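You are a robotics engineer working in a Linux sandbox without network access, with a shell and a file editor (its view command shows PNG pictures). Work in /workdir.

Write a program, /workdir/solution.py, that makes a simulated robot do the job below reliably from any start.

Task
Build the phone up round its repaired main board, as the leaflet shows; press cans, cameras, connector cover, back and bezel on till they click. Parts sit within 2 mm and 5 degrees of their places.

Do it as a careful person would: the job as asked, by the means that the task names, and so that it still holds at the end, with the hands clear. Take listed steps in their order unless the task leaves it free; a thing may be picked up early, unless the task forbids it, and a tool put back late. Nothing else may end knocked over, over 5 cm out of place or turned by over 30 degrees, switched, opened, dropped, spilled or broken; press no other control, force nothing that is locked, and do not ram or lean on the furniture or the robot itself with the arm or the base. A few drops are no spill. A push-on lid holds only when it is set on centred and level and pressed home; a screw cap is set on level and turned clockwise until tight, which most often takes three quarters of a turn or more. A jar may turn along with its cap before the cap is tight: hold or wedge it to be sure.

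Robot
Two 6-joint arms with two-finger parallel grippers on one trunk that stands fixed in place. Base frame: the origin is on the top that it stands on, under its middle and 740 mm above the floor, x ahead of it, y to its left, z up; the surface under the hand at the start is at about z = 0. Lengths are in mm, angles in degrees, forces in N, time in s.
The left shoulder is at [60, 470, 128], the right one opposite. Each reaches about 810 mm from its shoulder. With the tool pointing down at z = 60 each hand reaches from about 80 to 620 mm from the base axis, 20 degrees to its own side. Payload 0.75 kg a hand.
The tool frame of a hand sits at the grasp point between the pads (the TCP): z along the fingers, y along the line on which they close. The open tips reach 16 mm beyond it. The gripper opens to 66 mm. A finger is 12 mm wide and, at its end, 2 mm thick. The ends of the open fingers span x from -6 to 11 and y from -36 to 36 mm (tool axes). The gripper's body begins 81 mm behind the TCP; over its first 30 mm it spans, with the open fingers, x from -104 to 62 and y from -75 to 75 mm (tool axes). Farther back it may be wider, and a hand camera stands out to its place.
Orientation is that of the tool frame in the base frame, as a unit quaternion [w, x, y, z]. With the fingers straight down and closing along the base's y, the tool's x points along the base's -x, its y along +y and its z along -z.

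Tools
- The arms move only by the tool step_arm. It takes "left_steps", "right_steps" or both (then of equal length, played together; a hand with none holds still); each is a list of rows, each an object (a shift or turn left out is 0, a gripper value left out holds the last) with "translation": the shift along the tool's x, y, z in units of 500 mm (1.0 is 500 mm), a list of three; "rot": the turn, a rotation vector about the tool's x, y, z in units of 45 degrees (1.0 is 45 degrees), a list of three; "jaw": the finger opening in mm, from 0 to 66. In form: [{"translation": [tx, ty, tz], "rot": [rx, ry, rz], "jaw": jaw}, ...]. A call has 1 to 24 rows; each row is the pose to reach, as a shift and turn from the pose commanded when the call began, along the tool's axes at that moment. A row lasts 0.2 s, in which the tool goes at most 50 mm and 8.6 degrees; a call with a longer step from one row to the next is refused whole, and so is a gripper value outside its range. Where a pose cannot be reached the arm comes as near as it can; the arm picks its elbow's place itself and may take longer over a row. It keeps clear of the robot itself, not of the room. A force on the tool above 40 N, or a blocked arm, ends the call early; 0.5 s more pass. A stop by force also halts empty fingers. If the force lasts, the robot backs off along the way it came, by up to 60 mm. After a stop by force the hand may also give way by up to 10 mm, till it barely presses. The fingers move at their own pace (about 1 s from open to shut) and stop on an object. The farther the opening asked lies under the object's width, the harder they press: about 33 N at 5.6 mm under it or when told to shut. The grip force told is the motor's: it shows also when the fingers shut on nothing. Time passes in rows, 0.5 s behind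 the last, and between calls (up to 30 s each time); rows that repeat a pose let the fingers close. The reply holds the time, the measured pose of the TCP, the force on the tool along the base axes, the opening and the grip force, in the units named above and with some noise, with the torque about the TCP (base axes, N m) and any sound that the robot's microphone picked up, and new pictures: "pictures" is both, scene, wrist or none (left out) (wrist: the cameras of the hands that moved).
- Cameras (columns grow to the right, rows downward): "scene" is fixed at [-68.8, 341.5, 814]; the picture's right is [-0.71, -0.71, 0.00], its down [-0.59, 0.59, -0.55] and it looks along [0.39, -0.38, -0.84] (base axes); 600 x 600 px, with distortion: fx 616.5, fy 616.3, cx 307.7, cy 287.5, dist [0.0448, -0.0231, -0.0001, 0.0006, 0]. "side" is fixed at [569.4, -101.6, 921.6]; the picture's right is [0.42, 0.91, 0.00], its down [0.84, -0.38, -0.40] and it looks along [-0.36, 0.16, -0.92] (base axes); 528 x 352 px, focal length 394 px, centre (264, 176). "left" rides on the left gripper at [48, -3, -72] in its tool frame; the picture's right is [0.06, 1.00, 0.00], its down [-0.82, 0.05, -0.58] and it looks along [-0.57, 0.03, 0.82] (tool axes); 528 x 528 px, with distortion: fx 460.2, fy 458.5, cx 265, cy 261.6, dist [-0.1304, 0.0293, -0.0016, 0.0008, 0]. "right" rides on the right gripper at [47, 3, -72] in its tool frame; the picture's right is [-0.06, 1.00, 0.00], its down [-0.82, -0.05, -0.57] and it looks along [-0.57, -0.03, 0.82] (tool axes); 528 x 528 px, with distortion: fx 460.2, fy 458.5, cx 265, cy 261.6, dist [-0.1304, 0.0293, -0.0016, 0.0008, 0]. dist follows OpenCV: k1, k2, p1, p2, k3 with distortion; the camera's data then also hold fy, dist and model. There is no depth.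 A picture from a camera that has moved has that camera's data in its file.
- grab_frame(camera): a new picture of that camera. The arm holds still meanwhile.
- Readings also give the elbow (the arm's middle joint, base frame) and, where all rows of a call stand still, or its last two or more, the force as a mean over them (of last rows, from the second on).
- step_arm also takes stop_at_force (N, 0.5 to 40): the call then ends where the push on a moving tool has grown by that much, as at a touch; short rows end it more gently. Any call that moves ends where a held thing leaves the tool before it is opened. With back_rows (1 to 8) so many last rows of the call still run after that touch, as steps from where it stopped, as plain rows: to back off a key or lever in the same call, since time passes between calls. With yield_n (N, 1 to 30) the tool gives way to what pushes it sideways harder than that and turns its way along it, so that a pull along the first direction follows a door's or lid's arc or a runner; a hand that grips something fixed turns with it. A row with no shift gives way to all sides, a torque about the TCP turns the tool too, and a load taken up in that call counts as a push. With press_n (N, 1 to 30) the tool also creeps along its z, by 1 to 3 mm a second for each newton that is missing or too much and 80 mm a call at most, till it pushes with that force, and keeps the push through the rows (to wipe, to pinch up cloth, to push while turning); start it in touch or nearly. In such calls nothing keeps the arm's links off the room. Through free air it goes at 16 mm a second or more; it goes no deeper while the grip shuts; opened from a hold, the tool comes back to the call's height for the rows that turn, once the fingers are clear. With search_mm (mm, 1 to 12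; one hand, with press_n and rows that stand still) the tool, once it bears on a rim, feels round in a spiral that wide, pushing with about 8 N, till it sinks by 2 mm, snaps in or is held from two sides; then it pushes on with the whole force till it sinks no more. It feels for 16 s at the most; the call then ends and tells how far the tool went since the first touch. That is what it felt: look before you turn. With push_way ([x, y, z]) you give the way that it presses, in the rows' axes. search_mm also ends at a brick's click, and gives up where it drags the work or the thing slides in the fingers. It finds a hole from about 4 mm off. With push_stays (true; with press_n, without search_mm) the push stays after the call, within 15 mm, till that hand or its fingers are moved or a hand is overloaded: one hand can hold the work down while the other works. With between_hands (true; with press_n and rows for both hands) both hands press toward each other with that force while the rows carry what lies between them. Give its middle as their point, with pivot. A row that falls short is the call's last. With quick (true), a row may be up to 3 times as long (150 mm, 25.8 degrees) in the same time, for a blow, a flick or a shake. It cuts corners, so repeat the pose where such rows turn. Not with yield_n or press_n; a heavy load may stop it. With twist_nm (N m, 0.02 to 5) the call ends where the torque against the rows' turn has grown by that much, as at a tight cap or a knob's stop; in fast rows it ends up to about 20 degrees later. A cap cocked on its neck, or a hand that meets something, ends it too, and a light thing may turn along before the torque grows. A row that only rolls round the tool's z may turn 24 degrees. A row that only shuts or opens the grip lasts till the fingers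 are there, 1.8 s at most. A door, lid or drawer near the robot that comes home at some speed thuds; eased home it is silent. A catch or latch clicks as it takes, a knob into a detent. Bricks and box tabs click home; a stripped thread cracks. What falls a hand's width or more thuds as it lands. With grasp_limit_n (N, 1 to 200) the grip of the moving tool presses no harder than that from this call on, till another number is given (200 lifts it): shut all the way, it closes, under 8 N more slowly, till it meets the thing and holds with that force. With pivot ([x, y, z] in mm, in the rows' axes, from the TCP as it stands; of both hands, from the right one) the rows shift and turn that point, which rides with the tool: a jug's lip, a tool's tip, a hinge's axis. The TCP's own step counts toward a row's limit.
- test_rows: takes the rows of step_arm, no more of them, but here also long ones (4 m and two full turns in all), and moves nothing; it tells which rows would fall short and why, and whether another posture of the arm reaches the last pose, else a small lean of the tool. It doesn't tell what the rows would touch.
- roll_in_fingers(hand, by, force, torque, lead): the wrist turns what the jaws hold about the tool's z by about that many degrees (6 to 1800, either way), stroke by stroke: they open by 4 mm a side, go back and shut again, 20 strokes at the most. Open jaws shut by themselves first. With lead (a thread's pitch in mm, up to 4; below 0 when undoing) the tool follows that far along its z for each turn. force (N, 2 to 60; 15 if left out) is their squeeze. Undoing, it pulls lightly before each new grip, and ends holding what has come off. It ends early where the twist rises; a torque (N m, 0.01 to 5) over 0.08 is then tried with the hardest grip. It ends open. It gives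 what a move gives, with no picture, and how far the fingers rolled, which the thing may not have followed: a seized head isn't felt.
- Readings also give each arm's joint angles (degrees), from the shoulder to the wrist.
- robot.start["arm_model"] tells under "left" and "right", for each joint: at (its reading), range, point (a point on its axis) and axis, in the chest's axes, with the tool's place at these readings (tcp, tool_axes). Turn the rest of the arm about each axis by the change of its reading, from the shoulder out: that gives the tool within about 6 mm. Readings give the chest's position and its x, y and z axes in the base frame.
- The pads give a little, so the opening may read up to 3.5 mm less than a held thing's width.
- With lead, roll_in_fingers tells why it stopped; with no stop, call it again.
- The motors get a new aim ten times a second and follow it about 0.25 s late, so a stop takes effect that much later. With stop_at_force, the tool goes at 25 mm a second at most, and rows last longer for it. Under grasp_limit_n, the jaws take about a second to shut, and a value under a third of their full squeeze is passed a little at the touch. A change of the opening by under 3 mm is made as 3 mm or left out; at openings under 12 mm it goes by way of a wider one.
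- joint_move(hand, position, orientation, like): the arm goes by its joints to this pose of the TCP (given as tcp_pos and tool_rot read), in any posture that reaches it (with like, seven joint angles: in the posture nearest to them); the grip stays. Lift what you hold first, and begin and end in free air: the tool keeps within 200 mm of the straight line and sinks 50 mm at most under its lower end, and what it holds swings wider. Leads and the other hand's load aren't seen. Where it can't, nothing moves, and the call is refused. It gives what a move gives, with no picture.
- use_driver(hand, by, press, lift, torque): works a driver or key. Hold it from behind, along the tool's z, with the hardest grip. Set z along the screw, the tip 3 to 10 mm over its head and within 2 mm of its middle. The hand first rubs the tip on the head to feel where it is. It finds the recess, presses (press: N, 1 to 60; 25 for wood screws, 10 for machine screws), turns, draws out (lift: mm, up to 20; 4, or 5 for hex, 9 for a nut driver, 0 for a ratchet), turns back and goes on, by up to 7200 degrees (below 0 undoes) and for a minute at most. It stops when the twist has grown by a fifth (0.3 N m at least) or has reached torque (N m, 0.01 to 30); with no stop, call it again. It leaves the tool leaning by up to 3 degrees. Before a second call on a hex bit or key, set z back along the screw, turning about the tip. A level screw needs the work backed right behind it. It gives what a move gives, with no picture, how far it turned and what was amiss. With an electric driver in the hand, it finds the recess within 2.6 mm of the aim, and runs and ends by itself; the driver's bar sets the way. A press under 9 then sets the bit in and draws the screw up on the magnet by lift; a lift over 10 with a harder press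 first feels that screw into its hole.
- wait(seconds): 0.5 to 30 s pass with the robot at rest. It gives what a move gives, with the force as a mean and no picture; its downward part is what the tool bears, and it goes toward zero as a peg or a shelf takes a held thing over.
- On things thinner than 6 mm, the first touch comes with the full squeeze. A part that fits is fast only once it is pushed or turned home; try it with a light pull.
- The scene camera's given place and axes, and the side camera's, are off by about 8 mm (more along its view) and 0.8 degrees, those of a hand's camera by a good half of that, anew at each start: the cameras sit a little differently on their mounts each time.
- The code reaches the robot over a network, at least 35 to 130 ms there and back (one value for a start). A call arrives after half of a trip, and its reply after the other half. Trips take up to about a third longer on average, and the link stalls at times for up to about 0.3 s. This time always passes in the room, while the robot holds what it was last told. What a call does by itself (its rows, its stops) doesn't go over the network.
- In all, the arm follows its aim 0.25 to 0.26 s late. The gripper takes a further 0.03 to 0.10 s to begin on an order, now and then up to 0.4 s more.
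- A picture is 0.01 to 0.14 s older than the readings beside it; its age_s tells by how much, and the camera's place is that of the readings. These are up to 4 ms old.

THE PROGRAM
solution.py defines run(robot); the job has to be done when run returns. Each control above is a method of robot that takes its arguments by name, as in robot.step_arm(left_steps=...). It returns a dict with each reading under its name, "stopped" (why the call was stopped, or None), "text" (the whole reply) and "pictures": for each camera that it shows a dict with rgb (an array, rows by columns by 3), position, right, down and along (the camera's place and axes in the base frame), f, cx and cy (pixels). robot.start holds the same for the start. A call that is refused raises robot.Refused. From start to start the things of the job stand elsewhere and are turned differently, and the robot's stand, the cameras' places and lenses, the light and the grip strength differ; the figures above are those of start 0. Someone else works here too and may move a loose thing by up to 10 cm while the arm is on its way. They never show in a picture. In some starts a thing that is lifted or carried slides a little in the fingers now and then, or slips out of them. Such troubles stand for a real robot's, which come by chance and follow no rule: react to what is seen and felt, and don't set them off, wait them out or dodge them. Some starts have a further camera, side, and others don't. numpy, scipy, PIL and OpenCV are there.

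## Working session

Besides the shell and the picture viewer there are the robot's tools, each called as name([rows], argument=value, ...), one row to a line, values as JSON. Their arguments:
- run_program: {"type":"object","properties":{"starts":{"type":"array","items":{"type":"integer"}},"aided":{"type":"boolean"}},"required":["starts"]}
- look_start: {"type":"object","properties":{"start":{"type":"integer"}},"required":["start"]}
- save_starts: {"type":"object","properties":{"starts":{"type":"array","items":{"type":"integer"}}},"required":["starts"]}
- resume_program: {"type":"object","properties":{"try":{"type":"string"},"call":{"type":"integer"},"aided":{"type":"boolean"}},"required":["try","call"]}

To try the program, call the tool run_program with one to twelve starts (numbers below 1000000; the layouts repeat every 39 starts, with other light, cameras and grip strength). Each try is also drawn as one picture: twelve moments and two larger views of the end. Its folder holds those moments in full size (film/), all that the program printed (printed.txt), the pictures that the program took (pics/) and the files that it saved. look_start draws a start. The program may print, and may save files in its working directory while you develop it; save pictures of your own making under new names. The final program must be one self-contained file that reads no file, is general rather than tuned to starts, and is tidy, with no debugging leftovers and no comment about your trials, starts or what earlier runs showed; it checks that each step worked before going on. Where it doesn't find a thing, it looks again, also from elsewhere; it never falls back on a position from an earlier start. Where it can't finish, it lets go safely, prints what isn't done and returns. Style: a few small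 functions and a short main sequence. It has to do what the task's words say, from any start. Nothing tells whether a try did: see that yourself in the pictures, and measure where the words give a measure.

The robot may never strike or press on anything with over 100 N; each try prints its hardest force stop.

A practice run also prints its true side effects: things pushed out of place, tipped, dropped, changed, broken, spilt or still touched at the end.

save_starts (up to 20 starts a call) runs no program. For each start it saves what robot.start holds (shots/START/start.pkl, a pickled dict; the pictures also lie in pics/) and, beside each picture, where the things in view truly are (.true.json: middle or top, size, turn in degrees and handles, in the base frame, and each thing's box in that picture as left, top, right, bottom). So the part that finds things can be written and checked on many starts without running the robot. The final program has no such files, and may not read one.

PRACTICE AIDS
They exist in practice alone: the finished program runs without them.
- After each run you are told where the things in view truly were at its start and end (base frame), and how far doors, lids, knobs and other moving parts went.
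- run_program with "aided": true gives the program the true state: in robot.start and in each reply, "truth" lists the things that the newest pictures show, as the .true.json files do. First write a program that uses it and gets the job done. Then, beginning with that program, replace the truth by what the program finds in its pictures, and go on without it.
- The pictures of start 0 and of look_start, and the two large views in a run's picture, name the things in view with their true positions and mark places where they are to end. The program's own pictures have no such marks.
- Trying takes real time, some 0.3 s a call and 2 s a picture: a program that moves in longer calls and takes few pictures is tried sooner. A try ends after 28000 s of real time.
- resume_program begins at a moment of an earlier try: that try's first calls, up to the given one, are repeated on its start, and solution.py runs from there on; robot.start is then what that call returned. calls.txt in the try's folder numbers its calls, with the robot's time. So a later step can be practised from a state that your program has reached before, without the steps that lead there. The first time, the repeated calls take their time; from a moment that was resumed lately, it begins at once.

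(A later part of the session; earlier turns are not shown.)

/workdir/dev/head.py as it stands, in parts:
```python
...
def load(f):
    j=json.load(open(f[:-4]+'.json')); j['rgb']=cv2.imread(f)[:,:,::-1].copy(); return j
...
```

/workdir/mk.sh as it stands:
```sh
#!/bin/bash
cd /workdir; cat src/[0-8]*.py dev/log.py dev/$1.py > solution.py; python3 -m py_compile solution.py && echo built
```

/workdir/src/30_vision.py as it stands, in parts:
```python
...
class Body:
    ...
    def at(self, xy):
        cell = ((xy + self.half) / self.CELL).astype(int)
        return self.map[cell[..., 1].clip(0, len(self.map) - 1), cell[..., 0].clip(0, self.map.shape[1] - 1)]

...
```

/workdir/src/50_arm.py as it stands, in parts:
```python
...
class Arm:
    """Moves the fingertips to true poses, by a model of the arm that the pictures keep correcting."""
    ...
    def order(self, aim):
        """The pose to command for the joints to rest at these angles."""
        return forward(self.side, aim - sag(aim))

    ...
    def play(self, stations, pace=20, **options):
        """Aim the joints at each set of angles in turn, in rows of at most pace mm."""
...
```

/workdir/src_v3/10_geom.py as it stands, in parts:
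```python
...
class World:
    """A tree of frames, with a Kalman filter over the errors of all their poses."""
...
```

View /workdir/dev/m.png

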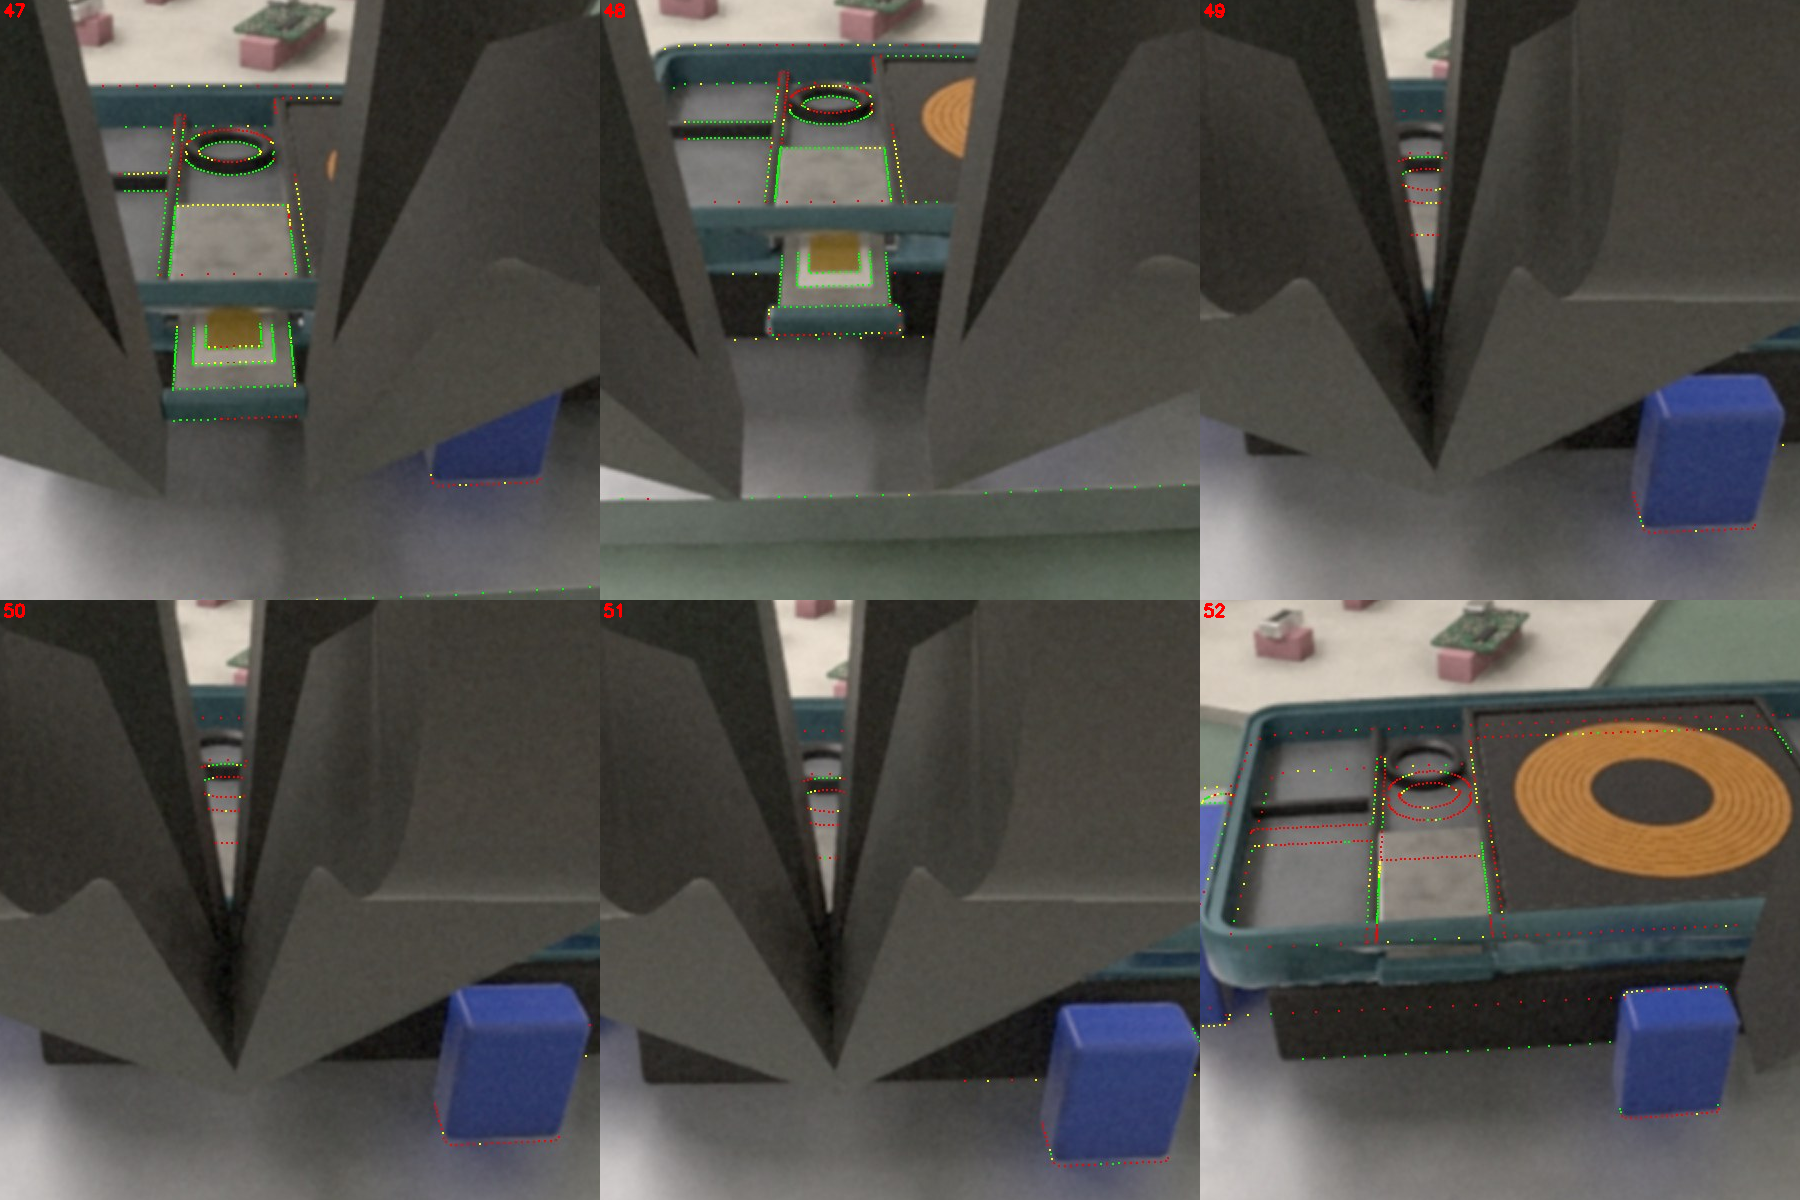

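```bash
cd /workdir && ls runs/034_start3 | grep -v "^v0" ; grep -n "" runs/034_start3/calls.txt | awk -F: '$1>200 && $1<330' | cut -c1-160 | head -20; wc -l runs/034_start3/calls.txt; for s in 0 14; do grep -n "push_in" -A32 runs/034_start$s/full.txt | cut -c1-170 | head -40; done
```

```text
calls.txt
film
film.png
full.txt
log.pkl
looks.pkl
pics
printed.txt
solution.py
201:201 258.0 s step_arm
202:202 259.0 s step_arm
203:203 259.9 s step_arm
204:204 260.9 s step_arm
205:205 261.8 s step_arm
206:206 262.8 s step_arm
207:207 263.5 s step_arm
208:208 265.3 s step_arm
209:209 266.8 s step_arm
210:210 267.6 s step_arm
211:211 270.4 s step_arm
212:212 272.2 s step_arm
213:213 273.1 s step_arm
214:214 274.1 s step_arm
215:215 275.1 s step_arm
216:216 276.0 s step_arm
217:217 277.0 s step_arm
218:218 277.9 s step_arm
219:219 278.9 s step_arm
220:220 279.8 s step_arm
342 runs/034_start3/calls.txt
181:== push_in t=293 SIM carrier right
182-  settle True 6s [-0.95  5.81  0.99 -0.55  0.99 -0.5 ] -> [ 0.02  0.19 -0.14 -0.49  0.23 -0.28]
183-  settle True 1s [ 0.03  2.26 -0.14 -0.49  0.23 -0.28] -> [ 0.27  0.57 -0.18 -0.65  0.5   0.09]
184-  settle True 3s [ 0.28  2.64 -0.18 -0.65  0.5   0.09] -> [ 0.82  0.    0.37 -1.3   1.04 -0.08]
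185-  settle True 3s [ 0.84  2.07  0.37 -1.3   1.04 -0.08] -> [-0.05  0.27  0.24 -1.55  1.48 -0.25]
186-  settle True 3s [-0.03  2.34  0.23 -1.55  1.48 -0.25] -> [ 0.17 -0.02  0.21 -2.04  1.62  0.01]
187-  settle True 5s [ 0.19  2.05  0.21 -2.04  1.62  0.01] -> [-0.18  0.4   0.27 -2.45  2.09 -0.33]
188-  settle True 4s [-0.16  2.47  0.27 -2.45  2.09 -0.33] -> [-0.1   0.39  0.32 -2.94  2.38 -0.04]
189-  v055 jig              n 125 share 0.52 [-0.05  0.01  0.04  0.    0.01  0.  ] sd [0.25 0.25 0.28 0.1 ] 0.0s g2
190-  v055 frame            n  50 share 0.57 [-0.03 -0.01 -0.    0.02 -0.02  0.02] sd [0.35 0.18 0.22 0.19] 0.0s g2
191-  settle True 7s [ 0.04  2.51  0.45 -2.95  2.36 -0.01] -> [ 0.07 -0.07  0.53 -3.54  2.48 -0.16]
192-  v056 jig              n 132 share 0.51 [ 0.08 -0.01 -0.07 -0.01 -0.01 -0.  ] sd [0.22 0.21 0.24 0.09] 0.0s g2
193-  v056 frame            n  47 share 0.62 [-0.05 -0.   -0.01  0.03 -0.04  0.03] sd [0.32 0.17 0.2  0.18] 0.0s g2
194-  settle True 2s [-0.04  1.84  0.35 -3.66  2.54 -0.12] -> [-0.03  0.3   0.24 -3.73  2.97 -0.22]
195-  v057 jig              n 138 share 0.52 [ 0.02 -0.    0.05 -0.01  0.   -0.01] sd [0.2  0.18 0.22 0.09] 0.0s g2
196-  v057 frame            n  48 share 0.55 [-0.04  0.    0.03  0.02 -0.    0.01] sd [0.29 0.16 0.18 0.17] 0.0s g2
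197-  v058 jig              n 193 share 0.57 [-0.14  0.24  0.23  0.05  0.04 -0.03] sd [0.22 0.21 0.24 0.08] 0.1s g0
198-  v058 frame            n 524 share 0.72 [ 0.19 -0.19  0.01  0.03  0.01 -0.06] sd [0.58 0.53 0.17 0.53] 0.2s g2
199-  ok pushed [ 0.61 -0.   -0.   -0.   -0.   -0.  ]
200-The phone is built up.
252:== push_in t=402 SIM carrier right
253-  settle True 3s [ 0.19  6.26  0.74  0.11  0.51 -0.23] -> [-0.49 -0.14 -0.6  -0.14  0.39 -0.08]
254-  settle True 2s [-0.47  1.91 -0.6  -0.14  0.39 -0.08] -> [ 0.25 -0.28 -0.55 -0.33  0.72 -0.11]
255-  settle True 3s [ 0.27  1.77 -0.55 -0.33  0.72 -0.11] -> [ 0.04 -0.15 -0.59 -0.82  0.89 -0.17]
256-  settle True 2s [ 0.06  1.9  -0.59 -0.82  0.89 -0.17] -> [-0.32  0.16 -0.55 -1.32  1.16  0.12]
257-  settle True 5s [-0.29  2.22 -0.55 -1.32  1.16  0.12] -> [-0.47  0.28  0.19 -1.82  1.48  0.09]
258-  settle True 2s [-0.44  2.34  0.19 -1.82  1.48  0.09] -> [ 0.08 -0.32 -0.08 -2.32  1.81  0.07]
259-  settle True 2s [ 0.1   1.74 -0.08 -2.32  1.81  0.07] -> [-0.02 -0.03 -0.06 -2.35  2.3   0.07]
260-  v076 jig              n 112 share 0.59 [-0.07  0.11  0.05  0.02  0.01 -0.01] sd [0.22 0.23 0.25 0.09] 0.0s g2
261-  v076 frame            n  55 share 0.52 [-0.    0.01  0.01  0.   -0.   -0.01] sd [0.3  0.16 0.2  0.19] 0.0s g2
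262-  settle True 3s [ 0.1   2.1   0.09 -2.35  2.28  0.05] -> [-0.   -0.22  0.42 -3.18  2.62 -0.06]
263-  v077 jig              n 114 share 0.53 [-0.08 -0.05  0.05 -0.01  0.01  0.01] sd [0.2  0.19 0.22 0.09] 0.0s g2
264-  v077 frame            n  56 share 0.59 [-0.03 -0.04 -0.    0.   -0.01  0.03] sd [0.28 0.14 0.19 0.18] 0.0s g2
265-  settle True 16s [ 0.39  2.25  0.69 -3.08  2.56 -0.12] -> [-0.1   0.72  0.78 -2.63  2.94  0.51]
266-  v078 jig              n 116 share 0.51 [ 0.07 -0.07 -0.02 -0.02 -0.01  0.01] sd [0.19 0.18 0.21 0.08] 0.0s g2
267-  v078 frame            n  56 share 0.52 [-0.03  0.01  0.04  0.02  0.    0.  ] sd [0.26 0.14 0.18 0.17] 0.0s g2
268-  v079 jig              n 241 share 0.66 [ 0.07 -0.04  0.05 -0.01  0.    0.02] sd [0.2  0.21 0.23 0.08] 0.1s g2
269-  v079 frame            n 547 share 0.62 [-0.02 -0.06  0.02  0.03 -0.01  0.02] sd [0.56 0.52 0.17 0.53] 0.2s g1
270-  ok pushed [ 0.99 -0.    0.    0.   -0.   -0.  ]
271-The phone is built up.
```

```bash
cd /workdir && cat > dev/mk28.py <<'E'
import pickle,numpy as np
L=pickle.load(open('/workdir/runs/034_start3/log.pkl','rb'))
A=[list(map(float,l['aim'])) for l in L if 270<l['t']<322]
open('/workdir/dev/e28.py','w').write(f'''
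AIMS={A!r}
def run(robot):
    w=World(); a=Arm(robot,w,'right'); a.aim=np.array(AIMS[0]); a.ordered=a.order(a.aim); a.jaw=0
    for k,q in enumerate(AIMS[1:]):
        a.play([np.array(q)]*(2 if k else 3),pace=20 if k else 5,pictures='both')
        tr={{t['name']:t for t in a.reply['truth']}} if isinstance(a.reply['truth'],list) else a.reply['truth']
        if k==0: print(str(a.reply['truth'])[:1500])
        try: print(k,'%.1f'%a.reply['clock'],w.at(a.tips)[:3,3],[(n[:9],t.get('middle'),t.get('turn'),t.get('tilt')) for n,t in tr.items() if 'SIM' in n or 'frame' in n or 'coil' in n])
        except Exception as e: print(e)
''')
E
python3 dev/mk28.py && ./mk.sh e28 && cat shots/0/pics/*scene*.true.json 2>/dev/null | head -c 1500; ls shots | head -3
```

```text
built
{"time_s": 0.0, "things": [{"name": "repaired main board", "centre": [275.0, 220.0, 16.0], "size": [57.0, 38.0, 5.0], "yaw": -103.0, "tilt": 0, "foot_top_z": [13.0, 18.0], "box": [168, 391, 218, 434]}, {"name": "phone earpiece", "centre": [374.0, 113.0, 15.0], "size": [13.0, 7.0, 4.0], "yaw": -103.0, "tilt": 0, "foot_top_z": [13.0, 17.0], "box": [202, 314, 212, 322]}, {"name": "coin motor", "centre": [258.0, 142.0, 15.0], "size": [10.0, 10.0, 4.0], "yaw": -103.0, "tilt": 0, "foot_top_z": [13.0, 17.0], "box": [241, 378, 249, 386]}, {"name": "loudspeaker box", "centre": [447.0, 187.0, 16.0], "size": [22.0, 19.0, 5.0], "yaw": -103.0, "tilt": 0, "foot_top_z": [13.0, 18.0], "box": [128, 310, 146, 327]}, {"name": "small charging board", "centre": [432.0, 119.0, 15.0], "size": [32.0, 19.0, 4.0], "yaw": -103.0, "tilt": 0, "foot_top_z": [13.0, 17.0], "box": [168, 289, 192, 307]}, {"name": "flat phone battery", "centre": [218.0, -147.0, 15.0], "size": [54.0, 52.0, 4.0], "yaw": -110.0, "tilt": 0, "foot_top_z": [13.0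, 17.0], "box": [378, 258, 424, 297]}, {"name": "charging coil plate", "centre": [293.0, -174.0, 13.0], "size": [54.0, 52.0, 1.0], "yaw": -110.0, "tilt": 0, "foot_top_z": [13.0, 14.0], "box": [353, 224, 398, 258]}, {"name": "sim card carrier", "centre": [377.0, -191.0, 15.0], "size": [25.0, 15.0, 3.0], "yaw": -110.0, "tilt": 0, "foot_top_z": [13.0, 16.0], "box": [337, 201, 354, 212]}, {"name": "large shield can", "centre": [341.0, 216.0, 14.0], "size": [20.0, 22.0, 2.0], "yaw0
1
10
```

```bash
cd /workdir && sed -i "s/t.get('middle'),t.get('turn'),t.get('tilt')/t.get('centre'),t.get('yaw'),t.get('tilt')/; s/if 'SIM' in n or/if 'sim' in n or/; s/if k==0: print.*/if k==0: print(list(tr))/" dev/e28.py && ./mk.sh e28
```

```text
built
```

resume_program(try="034_start3", call=211, aided=true)

```text
start 3: the program crashed; ended at 270 s after 0 calls; force stops 0; side effects: none; picture: runs/035_start3/film.png
truly, at the start (base frame, mm): repaired main board middle [154.0, 217.0, 16.0], turned -116.0 degrees; phone earpiece middle [225.0, 89.0, 15.0], turned -116.0 degrees; coin motor middle [119.0, 145.0, 15.0], turned -116.0 degrees; loudspeaker box middle [313.0, 144.0, 16.0], turned -116.0 degrees; small charging board middle [282.0, 81.0, 15.0], turned -116.0 degrees; flat phone battery middle [246.0, -191.0, 15.0], turned -106.0 degrees; charging coil plate middle [322.0, -214.0, 13.0], turned -106.0 degrees; sim card carrier middle [407.0, -226.0, 15.0], turned -106.0 degrees; large shield can middle [217.0, 197.0, 14.0], turned -116.0 degrees; small shield can middle [197.0, 157.0, 14.0], turned -116.0 degrees; connector cover middle [176.0, 114.0, 14.0], turned -116.0 degrees; large camera middle [266.0, 173.0, 15.0], turned -116.0 degrees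; small camera middle [246.0, 132.0, 15.0], turned -116.0 degrees; teal phone back middle [267.0, -296.0, 14.0], turned -106.0 degrees; camera bezel middle [392.0, -296.0, 14.0], turned -106.0 degrees; open phone frame middle [308.0, -50.0, 27.0], turned -90.0 degrees
truly, at the end (base frame, mm): repaired main board middle [154.0, 217.0, 16.0], turned -116.0 degrees; phone earpiece middle [225.0, 89.0, 15.0], turned -116.0 degrees; coin motor middle [119.0, 145.0, 15.0], turned -116.0 degrees; loudspeaker box middle [313.0, 144.0, 16.0], turned -116.0 degrees; small charging board middle [282.0, 81.0, 15.0], turned -116.0 degrees; flat phone battery middle [302.0, -50.0, 27.0], turned -90.0 degrees; charging coil plate middle [301.0, -50.0, 30.0], turned -90.0 degrees; sim card carrier middle [265.0, -84.0, 26.0], turned -91.0 degrees; large shield can middle [217.0, 197.0, 14.0], turned -116.0 degrees; small shield can middle [197.0, 157.0, 14.0], turned -116.0 degrees; connector cover middle [176.0, 114.0, 14.0], turned -116.0 degrees; large camera middle [266.0, 173.0, 15.0], turned -116.0 degrees; small camera middle [246.0, 132.0, 15.0], turned -116.0 degrees; teal phone back middle [267.0, -296.0, 14.0], turned -106.0 degrees; camera bezel middle [392.0, -296.0, 14.0], turned -106.0 degrees; open phone frame middle [308.0, -50.0, 27.0], turned -90.0 degrees
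Traceback (most recent call last):
  File "solution.py", line 1473, in run
    w=World(); a=Arm(robot,w,'right'); a.aim=np.array(AIMS[0]); a.ordered=a.order(a.aim); a.jaw=0
                 ~~~^^^^^^^^^^^^^^^^^
  File "solution.py", line 541, in __init__
    self.mount = inv(forward(side, self.q)) @ View(robot.start["pictures"][side]).given
                                                   ~~~~~~~~~~~~~~~~~~~~~~~^^^^^^
KeyError: 'right'
```

```bash
cd /workdir && sed -i "s/    w=World(); a=Arm/    robot.start['pictures']['right']=robot.grab_frame(camera='right')['pictures']['right']\n    w=World(); a=Arm/" dev/e28.py && ./mk.sh e28
```

```text
built
```

resume_program(try="034_start3", call=211, aided=true)

```text
start 3: the program ran to its end; ended at 323 s after 54 calls; force stops 0; side effects: none; picture: runs/036_start3/film.png
truly, at the start (base frame, mm): repaired main board middle [154.0, 217.0, 16.0], turned -116.0 degrees; phone earpiece middle [225.0, 89.0, 15.0], turned -116.0 degrees; coin motor middle [119.0, 145.0, 15.0], turned -116.0 degrees; loudspeaker box middle [313.0, 144.0, 16.0], turned -116.0 degrees; small charging board middle [282.0, 81.0, 15.0], turned -116.0 degrees; flat phone battery middle [246.0, -191.0, 15.0], turned -106.0 degrees; charging coil plate middle [322.0, -214.0, 13.0], turned -106.0 degrees; sim card carrier middle [407.0, -226.0, 15.0], turned -106.0 degrees; large shield can middle [217.0, 197.0, 14.0], turned -116.0 degrees; small shield can middle [197.0, 157.0, 14.0], turned -116.0 degrees; connector cover middle [176.0, 114.0, 14.0], turned -116.0 degrees; large camera middle [266.0, 173.0, 15.0], turned -116.0 degrees; small camera middle [246.0, 132.0, 15.0], turned -116.0 degrees; teal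 phone back middle [267.0, -296.0, 14.0], turned -106.0 degrees; camera bezel middle [392.0, -296.0, 14.0], turned -106.0 degrees; open phone frame middle [308.0, -50.0, 27.0], turned -90.0 degrees
truly, at the end (base frame, mm): repaired main board middle [154.0, 217.0, 16.0], turned -116.0 degrees; phone earpiece middle [225.0, 89.0, 15.0], turned -116.0 degrees; coin motor middle [119.0, 145.0, 15.0], turned -116.0 degrees; loudspeaker box middle [313.0, 144.0, 16.0], turned -116.0 degrees; small charging board middle [282.0, 81.0, 15.0], turned -116.0 degrees; charging coil plate middle [303.0, -48.0, 31.0], turned -92.0 degrees; large shield can middle [217.0, 197.0, 14.0], turned -116.0 degrees; small shield can middle [197.0, 157.0, 14.0], turned -116.0 degrees; connector cover middle [176.0, 114.0, 14.0], turned -116.0 degrees; large camera middle [266.0, 173.0, 15.0], turned -116.0 degrees; small camera middle [246.0, 132.0, 15.0], turned -116.0 degrees; teal phone back middle [267.0, -296.0, 14.0], turned -106.0 degrees; camera bezel middle [392.0, -296.0, 14.0], turned -106.0 degrees; open phone frame middle [309.0, -48.0, 29.0], turned -92.0 degrees; wide parts board middle [308.0, -262.0, 7.0], turned -106.0 degrees; small parts board middle [215.0, 148.0, 7.0], turned -116.0 degrees
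ing ', [302.0, -50.0, 33.0], -91.0, 7), ('open phon', [308.0, -50.0, 30.0], -91.0, 7)]
34 305.2 [265.48 -86.58  26.86] [('charging ', [302.0, -50.0, 33.0], -91.0, 6), ('open phon', [308.0, -50.0, 30.0], -91.0, 6)]
35 306.2 [265.56 -86.36  26.96] [('charging ', [302.0, -50.0, 33.0], -91.0, 6), ('open phon', [309.0, -50.0, 30.0], -91.0, 6)]
36 307.1 [265.56 -86.26  26.96] [('charging ', [302.0, -50.0, 33.0], -91.0, 6), ('open phon', [309.0, -50.0, 30.0], -91.0, 6)]
37 308.1 [265.71 -85.81  26.78] [('charging ', [302.0, -50.0, 33.0], -91.0, 8), ('open phon', [309.0, -50.0, 31.0], -91.0, 8)]
38 309.1 [265.76 -85.51  26.68] [('charging ', [302.0, -50.0, 34.0], -91.0, 8), ('open phon', [309.0, -50.0, 31.0], -91.0, 8)]
39 310.1 [265.56 -84.11  27.21] [('charging ', [302.0, -50.0, 32.0], -91.0, 6), ('open phon', [309.0, -49.0, 30.0], -91.0, 6)]
40 311.1 [265.69 -83.89  27.42] [('charging ', [303.0, -49.0, 32.0], -91.0, 6), ('open phon', [309.0, -49.0, 30.0], -91.0, 6)]
41 312.0 [265.76 -83.91  27.51] [('charging ', [303.0, -49.0, 32.0], -91.0, 5), ('open phon', [309.0, -49.0, 30.0], -91.0, 5)]
42 313.0 [265.76 -83.81  27.51] [('charging ', [302.0, -49.0, 32.0], -91.0, 4), ('open phon', [309.0, -49.0, 29.0], -91.0, 4)]
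43 314.0 [265.79 -83.68  27.62] [('charging ', [302.0, -49.0, 31.0], -91.0, 4), ('open phon', [309.0, -49.0, 29.0], -91.0, 4)]
44 315.0 [265.84 -82.64  27.84] [('charging ', [302.0, -49.0, 31.0], -91.0, 3), ('open phon', [309.0, -49.0, 29.0], -91.0, 3)]
45 316.0 [265.36 -81.03  27.89] [('charging ', [302.0, -48.0, 31.0], -92.0, 3), ('open phon', [309.0, -48.0, 29.0], -92.0, 3)]
46 316.9 [265.69 -80.5   28.2 ] [('charging ', [303.0, -48.0, 31.0], -92.0, 3), ('open phon', [309.0, -48.0, 29.0], -92.0, 3)]
47 317.9 [265.69 -80.4   28.2 ] [('charging ', [303.0, -48.0, 31.0], -92.0, 3), ('open phon', [309.0, -48.0, 29.0], -92.0, 3)]
48 319.0 [266.51 -80.28  28.63] [('charging ', [303.0, -48.0, 31.0], -92.0, 3), ('open phon', [309.0, -48.0, 29.0], -92.0, 3)]
49 320.0 [266.78 -80.85  28.31] [('charging ', [303.0, -48.0, 31.0], -92.0, 3), ('open phon', [309.0, -48.0, 29.0], -92.0, 3)]
50 321.0 [266.01 -82.47  27.57] [('charging ', [303.0, -48.0, 31.0], -92.0, 3), ('open phon', [309.0, -48.0, 29.0], -92.0, 3)]
51 322.0 [265.51 -82.16  27.57] [('charging ', [303.0, -48.0, 31.0], -92.0, 3), ('open phon', [309.0, -48.0, 29.0], -92.0, 3)]
52 322.9 [265.41 -82.17  27.37] [('charging ', [303.0, -48.0, 31.0], -92.0, 3), ('open phon', [309.0, -48.0, 29.0], -92.0, 3)]
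```

```bash
cd /workdir && cut -c1-200 runs/036_start3/printed.txt | head -42; ls runs/036_start3/pics | head -8
```

```text
['repaired main board', 'phone earpiece', 'coin motor', 'loudspeaker box', 'small charging board', 'charging coil plate', 'sim card carrier', 'large shield can', 'small shield can', 'connector cover',
0 271.8 [266.   -99.34  30.55] [('charging ', [301.0, -50.0, 30.0], -90.0, 0), ('sim card ', [265.0, -84.0, 26.0], -91.0, 5), ('open phon', [308.0, -50.0, 27.0], -90.0, 0)]
1 272.8 [265.38 -97.26  30.07] [('charging ', [301.0, -50.0, 30.0], -90.0, 0), ('sim card ', [265.0, -84.0, 26.0], -91.0, 5), ('open phon', [308.0, -50.0, 27.0], -90.0, 0)]
2 273.8 [264.61 -96.59  29.39] [('charging ', [301.0, -50.0, 30.0], -90.0, 0), ('sim card ', [265.0, -84.0, 26.0], -91.0, 5), ('open phon', [308.0, -50.0, 27.0], -90.0, 0)]
3 274.8 [264.35 -96.59  28.79] [('charging ', [301.0, -50.0, 30.0], -90.0, 0), ('sim card ', [265.0, -84.0, 26.0], -91.0, 5), ('open phon', [308.0, -50.0, 27.0], -90.0, 0)]
4 275.8 [264.25 -96.69  28.59] [('charging ', [301.0, -50.0, 30.0], -90.0, 0), ('sim card ', [265.0, -84.0, 26.0], -91.0, 5), ('open phon', [308.0, -50.0, 27.0], -90.0, 0)]
5 276.8 [264.51 -97.14  26.6 ] [('charging ', [301.0, -50.0, 30.0], -90.0, 1), ('sim card ', [265.0, -84.0, 26.0], -91.0, 6), ('open phon', [308.0, -50.0, 27.0], -90.0, 1)]
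6 277.7 [264.28 -97.02  26.41] [('charging ', [301.0, -50.0, 30.0], -90.0, 1), ('sim card ', [265.0, -84.0, 26.0], -91.0, 6), ('open phon', [308.0, -50.0, 28.0], -90.0, 1)]
7 278.7 [263.96 -95.5   26.84] [('charging ', [301.0, -50.0, 30.0], -90.0, 1), ('sim card ', [265.0, -84.0, 26.0], -91.0, 6), ('open phon', [308.0, -50.0, 27.0], -91.0, 1)]
8 279.7 [263.96 -95.5   27.04] [('charging ', [301.0, -50.0, 30.0], -90.0, 1), ('sim card ', [265.0, -84.0, 26.0], -91.0, 6), ('open phon', [308.0, -50.0, 28.0], -91.0, 1)]
9 280.7 [264.34 -94.22  27.36] [('charging ', [301.0, -50.0, 30.0], -90.0, 1), ('sim card ', [265.0, -83.0, 26.0], -91.0, 5), ('open phon', [308.0, -50.0, 27.0], -91.0, 1)]
10 281.6 [264.46 -94.    27.06] [('charging ', [301.0, -50.0, 30.0], -90.0, 1), ('sim card ', [266.0, -83.0, 26.0], -91.0, 6), ('open phon', [308.0, -50.0, 27.0], -91.0, 1)]
11 282.6 [264.62 -93.8   27.07] [('charging ', [301.0, -50.0, 30.0], -90.0, 1), ('sim card ', [266.0, -83.0, 26.0], -91.0, 6), ('open phon', [308.0, -50.0, 27.0], -91.0, 1)]
12 283.6 [264.72 -93.7   26.97] [('charging ', [302.0, -50.0, 30.0], -90.0, 1), ('sim card ', [266.0, -82.0, 26.0], -90.0, 6), ('open phon', [308.0, -50.0, 27.0], -91.0, 1)]
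13 284.6 [264.79 -93.62  27.26] [('charging ', [302.0, -50.0, 30.0], -90.0, 1), ('sim card ', [266.0, -82.0, 26.0], -90.0, 5), ('open phon', [308.0, -50.0, 27.0], -91.0, 1)]
14 285.6 [265.27 -92.66  27.88] [('charging ', [302.0, -50.0, 30.0], -90.0, 1), ('sim card ', [266.0, -81.0, 26.0], -90.0, 5), ('open phon', [308.0, -50.0, 27.0], -91.0, 1)]
15 286.5 [265.04 -90.68  27.9 ] [('charging ', [302.0, -50.0, 30.0], -90.0, 1), ('sim card ', [266.0, -80.0, 27.0], -90.0, 4), ('open phon', [308.0, -50.0, 27.0], -91.0, 1)]
16 287.5 [264.75 -90.09  28.05] [('charging ', [302.0, -50.0, 30.0], -90.0, 1), ('sim card ', [266.0, -79.0, 26.0], -90.0, 4), ('open phon', [308.0, -50.0, 27.0], -91.0, 1)]
17 288.5 [265.28 -89.11  28.17] [('charging ', [302.0, -50.0, 30.0], -90.0, 1), ('sim card ', [266.0, -78.0, 27.0], -90.0, 4), ('open phon', [308.0, -50.0, 27.0], -91.0, 1)]
18 289.5 [265.13 -88.06  28.19] [('charging ', [302.0, -50.0, 30.0], -90.0, 1), ('sim card ', [266.0, -77.0, 27.0], -90.0, 4), ('open phon', [308.0, -50.0, 27.0], -91.0, 1)]
19 290.5 [264.93 -88.32  28.08] [('charging ', [302.0, -50.0, 30.0], -90.0, 2), ('sim card ', [266.0, -77.0, 27.0], -90.0, 5), ('open phon', [308.0, -50.0, 28.0], -91.0, 2)]
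20 291.4 [264.72 -88.96  27.86] [('charging ', [301.0, -50.0, 31.0], -90.0, 2), ('sim card ', [266.0, -77.0, 27.0], -90.0, 5), ('open phon', [308.0, -50.0, 28.0], -90.0, 2)]
21 292.4 [264.6  -89.04  27.77] [('charging ', [301.0, -50.0, 31.0], -90.0, 2), ('sim card ', [266.0, -77.0, 27.0], -91.0, 5), ('open phon', [308.0, -50.0, 28.0], -90.0, 2)]
22 293.4 [264.68 -88.07  27.69] [('charging ', [301.0, -50.0, 31.0], -90.0, 2), ('sim card ', [266.0, -76.0, 27.0], -91.0, 5), ('open phon', [308.0, -50.0, 28.0], -90.0, 2)]
23 294.4 [264.58 -87.97  27.59] [('charging ', [301.0, -50.0, 31.0], -90.0, 2), ('sim card ', [266.0, -76.0, 27.0], -91.0, 5), ('open phon', [308.0, -50.0, 28.0], -91.0, 2)]
24 295.4 [264.8  -87.69  27.31] [('charging ', [301.0, -50.0, 31.0], -90.0, 2), ('open phon', [308.0, -50.0, 28.0], -91.0, 2)]
25 296.4 [264.9  -87.49  27.41] [('charging ', [302.0, -50.0, 31.0], -90.0, 3), ('open phon', [308.0, -50.0, 29.0], -91.0, 3)]
26 297.3 [265.35 -86.8   27.94] [('charging ', [302.0, -50.0, 31.0], -91.0, 3), ('open phon', [308.0, -50.0, 28.0], -91.0, 3)]
27 298.3 [265.45 -86.7   27.84] [('charging ', [302.0, -50.0, 31.0], -91.0, 3), ('open phon', [308.0, -50.0, 28.0], -91.0, 3)]
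28 299.3 [265.35 -87.35  27.53] [('charging ', [302.0, -50.0, 31.0], -91.0, 3), ('open phon', [308.0, -50.0, 28.0], -91.0, 3)]
29 300.3 [265.35 -87.59  27.52] [('charging ', [302.0, -50.0, 31.0], -91.0, 3), ('open phon', [308.0, -50.0, 28.0], -91.0, 3)]
30 301.3 [265.17 -86.97  27.62] [('charging ', [302.0, -50.0, 31.0], -91.0, 3), ('open phon', [308.0, -50.0, 28.0], -91.0, 3)]
31 302.2 [265.21 -87.1   26.85] [('charging ', [302.0, -50.0, 32.0], -91.0, 6), ('open phon', [308.0, -50.0, 30.0], -91.0, 6)]
32 303.2 [265.21 -87.    26.85] [('charging ', [302.0, -50.0, 33.0], -91.0, 6), ('open phon', [308.0, -50.0, 30.0], -91.0, 6)]
33 304.2 [265.21 -86.9   26.75] [('charging ', [302.0, -50.0, 33.0], -91.0, 7), ('open phon', [308.0, -50.0, 30.0], -91.0, 7)]
34 305.2 [265.48 -86.58  26.86] [('charging ', [302.0, -50.0, 33.0], -91.0, 6), ('open phon', [308.0, -50.0, 30.0], -91.0, 6)]
35 306.2 [265.56 -86.36  26.96] [('charging ', [302.0, -50.0, 33.0], -91.0, 6), ('open phon', [309.0, -50.0, 30.0], -91.0, 6)]
36 307.1 [265.56 -86.26  26.96] [('charging ', [302.0, -50.0, 33.0], -91.0, 6), ('open phon', [309.0, -50.0, 30.0], -91.0, 6)]
37 308.1 [265.71 -85.81  26.78] [('charging ', [302.0, -50.0, 33.0], -91.0, 8), ('open phon', [309.0, -50.0, 31.0], -91.0, 8)]
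38 309.1 [265.76 -85.51  26.68] [('charging ', [302.0, -50.0, 34.0], -91.0, 8), ('open phon', [309.0, -50.0, 31.0], -91.0, 8)]
39 310.1 [265.56 -84.11  27.21] [('charging ', [302.0, -50.0, 32.0], -91.0, 6), ('open phon', [309.0, -49.0, 30.0], -91.0, 6)]
40 311.1 [265.69 -83.89  27.42] [('charging ', [303.0, -49.0, 32.0], -91.0, 6), ('open phon', [309.0, -49.0, 30.0], -91.0, 6)]
247_right.json
247_right.png
248_right.json
248_right.png
248_scene.json
248_scene.png
249_right.json
249_right.png
```

```bash
cd /workdir && grep -n "== slide_in" -A48 runs/034_start14/full.txt | cut -c1-170 | head -56
```

```text
114:== slide_in t=182 SIM carrier right
115-  v036 jig              n  76 share 0.92 [ 0.2   0.57  0.02  0.01 -0.   -0.04] sd [0.76 0.83 0.52 0.2 ] 0.1s g2
116-  v036 frame            n 348 share 0.71 [ 0.03  0.03  0.14  0.01  0.01 -0.07] sd [0.36 0.32 0.41 0.24] 0.1s g0
117-  v036 SIM carrier      n 218 share 0.91 [ 0.01 -0.02  0.02  0.06  0.15 -0.1 ] sd [0.2  0.05 0.16 0.36] 0.0s g0
118-  v037 jig              n  60 share 0.81 [-0.07 -0.    0.06  0.01  0.    0.02] sd [0.26 0.23 0.3  0.13] 0.0s g2
119-  v037 frame            n 334 share 0.66 [ 0.03  0.12  0.04  0.01 -0.   -0.  ] sd [0.33 0.18 0.26 0.18] 0.1s g0
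120-  v037 SIM carrier      n 199 share 0.93 [ 0.03 -0.01  0.02  0.04  0.07 -0.02] sd [0.19 0.03 0.14 0.27] 0.0s g0
121-  settle True 8s [-0.11  3.82 -3.84  0.15  0.09 -0.13] -> [-0.05 -0.15 -0.02 -0.28  0.47  0.  ]
122-  v038 jig              n  64 share 0.82 [-0.07  0.04  0.05  0.02  0.01  0.02] sd [0.25 0.22 0.28 0.12] 0.0s g2
123-  v038 frame            n 335 share 0.66 [ 0.03  0.17  0.02  0.01 -0.02 -0.01] sd [0.31 0.17 0.24 0.16] 0.1s g1
124-  v038 SIM carrier      n 199 share 0.94 [ 0.02 -0.01  0.02  0.02  0.12 -0.02] sd [0.18 0.06 0.14 0.26] 0.0s g0
125-  settle True 3s [ 0.16  1.42 -0.04 -0.42  0.46  0.02] -> [ 0.33  0.02  0.02 -0.66  0.7   0.06]
126-  v039 jig              n  71 share 0.85 [ 0.01  0.05 -0.02 -0.01  0.   -0.03] sd [0.23 0.2  0.25 0.12] 0.0s g1
127-  v039 frame            n 348 share 0.66 [-0.03 -0.09 -0.03 -0.   -0.    0.  ] sd [0.29 0.14 0.22 0.14] 0.1s g1
128-  v039 SIM carrier      n 202 share 0.92 [ 0.01 -0.01  0.01  0.01  0.02 -0.03] sd [0.18 0.06 0.14 0.25] 0.0s g0
129-  settle True 7s [ 0.4   1.29  0.09 -0.61  0.63  0.22] -> [ 0.09  0.05  0.48 -1.11  0.83 -0.07]
130-  v040 jig              n  75 share 0.85 [-0.12  0.04  0.09  0.01  0.01 -0.  ] sd [0.22 0.19 0.24 0.11] 0.0s g1
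131-  v040 frame            n 345 share 0.63 [ 0.02  0.    0.03 -0.    0.01 -0.01] sd [0.28 0.13 0.21 0.13] 0.1s g2
132-  v040 SIM carrier      n 204 share 0.92 [ 0.01 -0.    0.01  0.    0.04 -0.03] sd [0.17 0.06 0.14 0.24] 0.0s g0
133-  settle True 4s [ 0.11  1.77  0.57 -1.05  0.91 -0.04] -> [ 0.23 -0.28  0.58 -1.31  1.15 -0.  ]
134-  v041 jig              n  73 share 0.81 [ 0.17  0.05 -0.13  0.01 -0.02 -0.02] sd [0.22 0.19 0.23 0.11] 0.0s g2
135-  v041 frame            n 350 share 0.64 [ 0.02  0.11  0.03 -0.   -0.01 -0.01] sd [0.28 0.17 0.21 0.16] 0.1s g2
136-  v041 SIM carrier      n 187 share 0.94 [ 0.   -0.    0.01  0.01  0.04 -0.04] sd [0.17 0.06 0.14 0.24] 0.0s g0
137-  settle True 3s [-0.04  0.52  0.1  -1.63  1.23  0.03] -> [-0.17  0.29  0.56 -1.69  1.15  0.03]
138-  v042 jig              n  73 share 0.88 [ 0.06 -0.   -0.05 -0.   -0.01 -0.  ] sd [0.21 0.18 0.22 0.11] 0.0s g2
139-  v042 frame            n 349 share 0.65 [-0.01 -0.06 -0.03  0.01 -0.02  0.01] sd [0.28 0.16 0.2  0.17] 0.1s g2
140-  v042 SIM carrier      n 186 share 0.94 [ 0.   -0.   -0.   -0.01  0.04 -0.03] sd [0.17 0.06 0.13 0.23] 0.0s g0
141-  settle True 4s [-0.11  1.64  0.62 -1.75  1.14  0.06] -> [-0.42  0.05  0.9  -2.1   1.63 -0.03]
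142-  v043 jig              n  73 share 0.76 [ 0.11 -0.   -0.1   0.01 -0.02  0.01] sd [0.21 0.19 0.22 0.11] 0.0s g2
143-  v043 frame            n 346 share 0.64 [-0.03  0.02  0.03 -0.01  0.   -0.04] sd [0.29 0.18 0.2  0.18] 0.1s g2
144-  v043 SIM carrier      n 185 share 0.90 [-0.01  0.    0.01  0.    0.1  -0.02] sd [0.16 0.06 0.13 0.23] 0.0s g0
145-  settle True 9s [-0.41  1.79  0.95 -2.22  1.63 -0.04] -> [ 0.07  0.24  1.19 -2.2   1.61  0.19]
146-  v044 jig              n  78 share 0.73 [-0.06  0.08  0.05  0.01  0.01 -0.02] sd [0.21 0.19 0.22 0.11] 0.0s g2
147-  v044 frame            n 349 share 0.43 [ 0.02  0.15  0.05 -0.02 -0.02 -0.02] sd [0.29 0.18 0.2  0.18] 0.1s g2
148-  v044 SIM carrier      n 182 share 0.91 [ 0.02 -0.01 -0.02 -0.01 -0.18 -0.01] sd [0.16 0.06 0.13 0.23] 0.0s g0
149-SIM carrier: it does not go into its slot
150-== recover t=237 SIM carrier right
151-  v045 right mat        n 205 share 0.77 [-0.86  0.45 -0.1  -0.52 -1.88  1.15] sd [ 5.  5. 10.  3.] 0.6s g0
152-  v045 right mat        n 245 share 0.72 [-0.02  0.09 -0.04 -0.02 -0.09  0.  ] sd [1.25 1.25 2.5  0.75] 0.1s g0
153-== place t=242 SIM carrier right
154-  v046 right mat        n 101 share 0.87 [ 0.04  0.34 -0.04  0.08 -0.01 -0.02] sd [0.41 0.41 0.39 0.15] 0.1s g0
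155-  v046 SIM carrier      n 206 share 0.79 [-0.06  0.05 -0.    0.13  0.35 -0.47] sd [0.52 0.5  1.01 2.01] 0.1s g0
156-  v046 SIM carrier      n 206 share 0.79 [-0.07  0.05 -0.01  0.12  0.37 -0.47] sd [0.56 0.54 1.81 2.07] 0.3s g0
157-  v047 right mat        n  43 share 0.89 [-0.14 -0.05  0.11 -0.01  0.01  0.02] sd [0.27 0.22 0.3  0.14] 0.0s g0
158-  v047 SIM carrier      n 209 share 0.82 [-0.06 -0.01 -0.04  0.08 -0.    0.01] sd [0.38 0.05 0.31 0.46] 0.0s g0
159-  settle True 4s [ 0.25 -0.44 -7.61 -0.08  0.33 -0.16] -> [ 0.24  0.34 -0.85  0.01  0.21  0.12]
160-  v048 right mat        n  48 share 0.88 [ 0.02 -0.03 -0.07 -0.01 -0.01  0.01] sd [0.25 0.21 0.29 0.13] 0.0s g0
161-  v048 SIM carrier      n 186 share 0.83 [-0.06 -0.   -0.04 -0.15 -0.01  0.11] sd [0.32 0.04 0.25 0.35] 0.0s g0
162-  settle True 7s [ 0.37  0.27 -1.79  0.12 -0.07 -0.01] -> [ 0.06  0.04  0.31 -0.    0.39  0.06]
--
202:== slide_in t=318 SIM carrier right
203-  v063 jig              n  78 share 0.86 [ 0.12  0.11 -0.09  0.01 -0.01  0.01] sd [0.36 0.4  0.37 0.15] 0.1s g2
204-  v063 frame            n 331 share 0.67 [-0.07 -0.05  0.14 -0.02  0.02 -0.11] sd [0.29 0.28 0.27 0.23] 0.1s g2
205-  v063 SIM carrier      n 218 share 0.89 [ 0.05 -0.01  0.03  0.17  0.04 -0.06] sd [0.29 0.05 0.22 0.34] 0.0s g0
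206-  v064 jig              n  69 share 0.88 [ 0.04 -0.01 -0.05 -0.   -0.    0.  ] sd [0.22 0.22 0.28 0.11] 0.0s g2
207-  v064 frame            n 332 share 0.64 [ 0.05  0.17  0.06 -0.   -0.01 -0.02] sd [0.28 0.16 0.22 0.18] 0.1s g1
```

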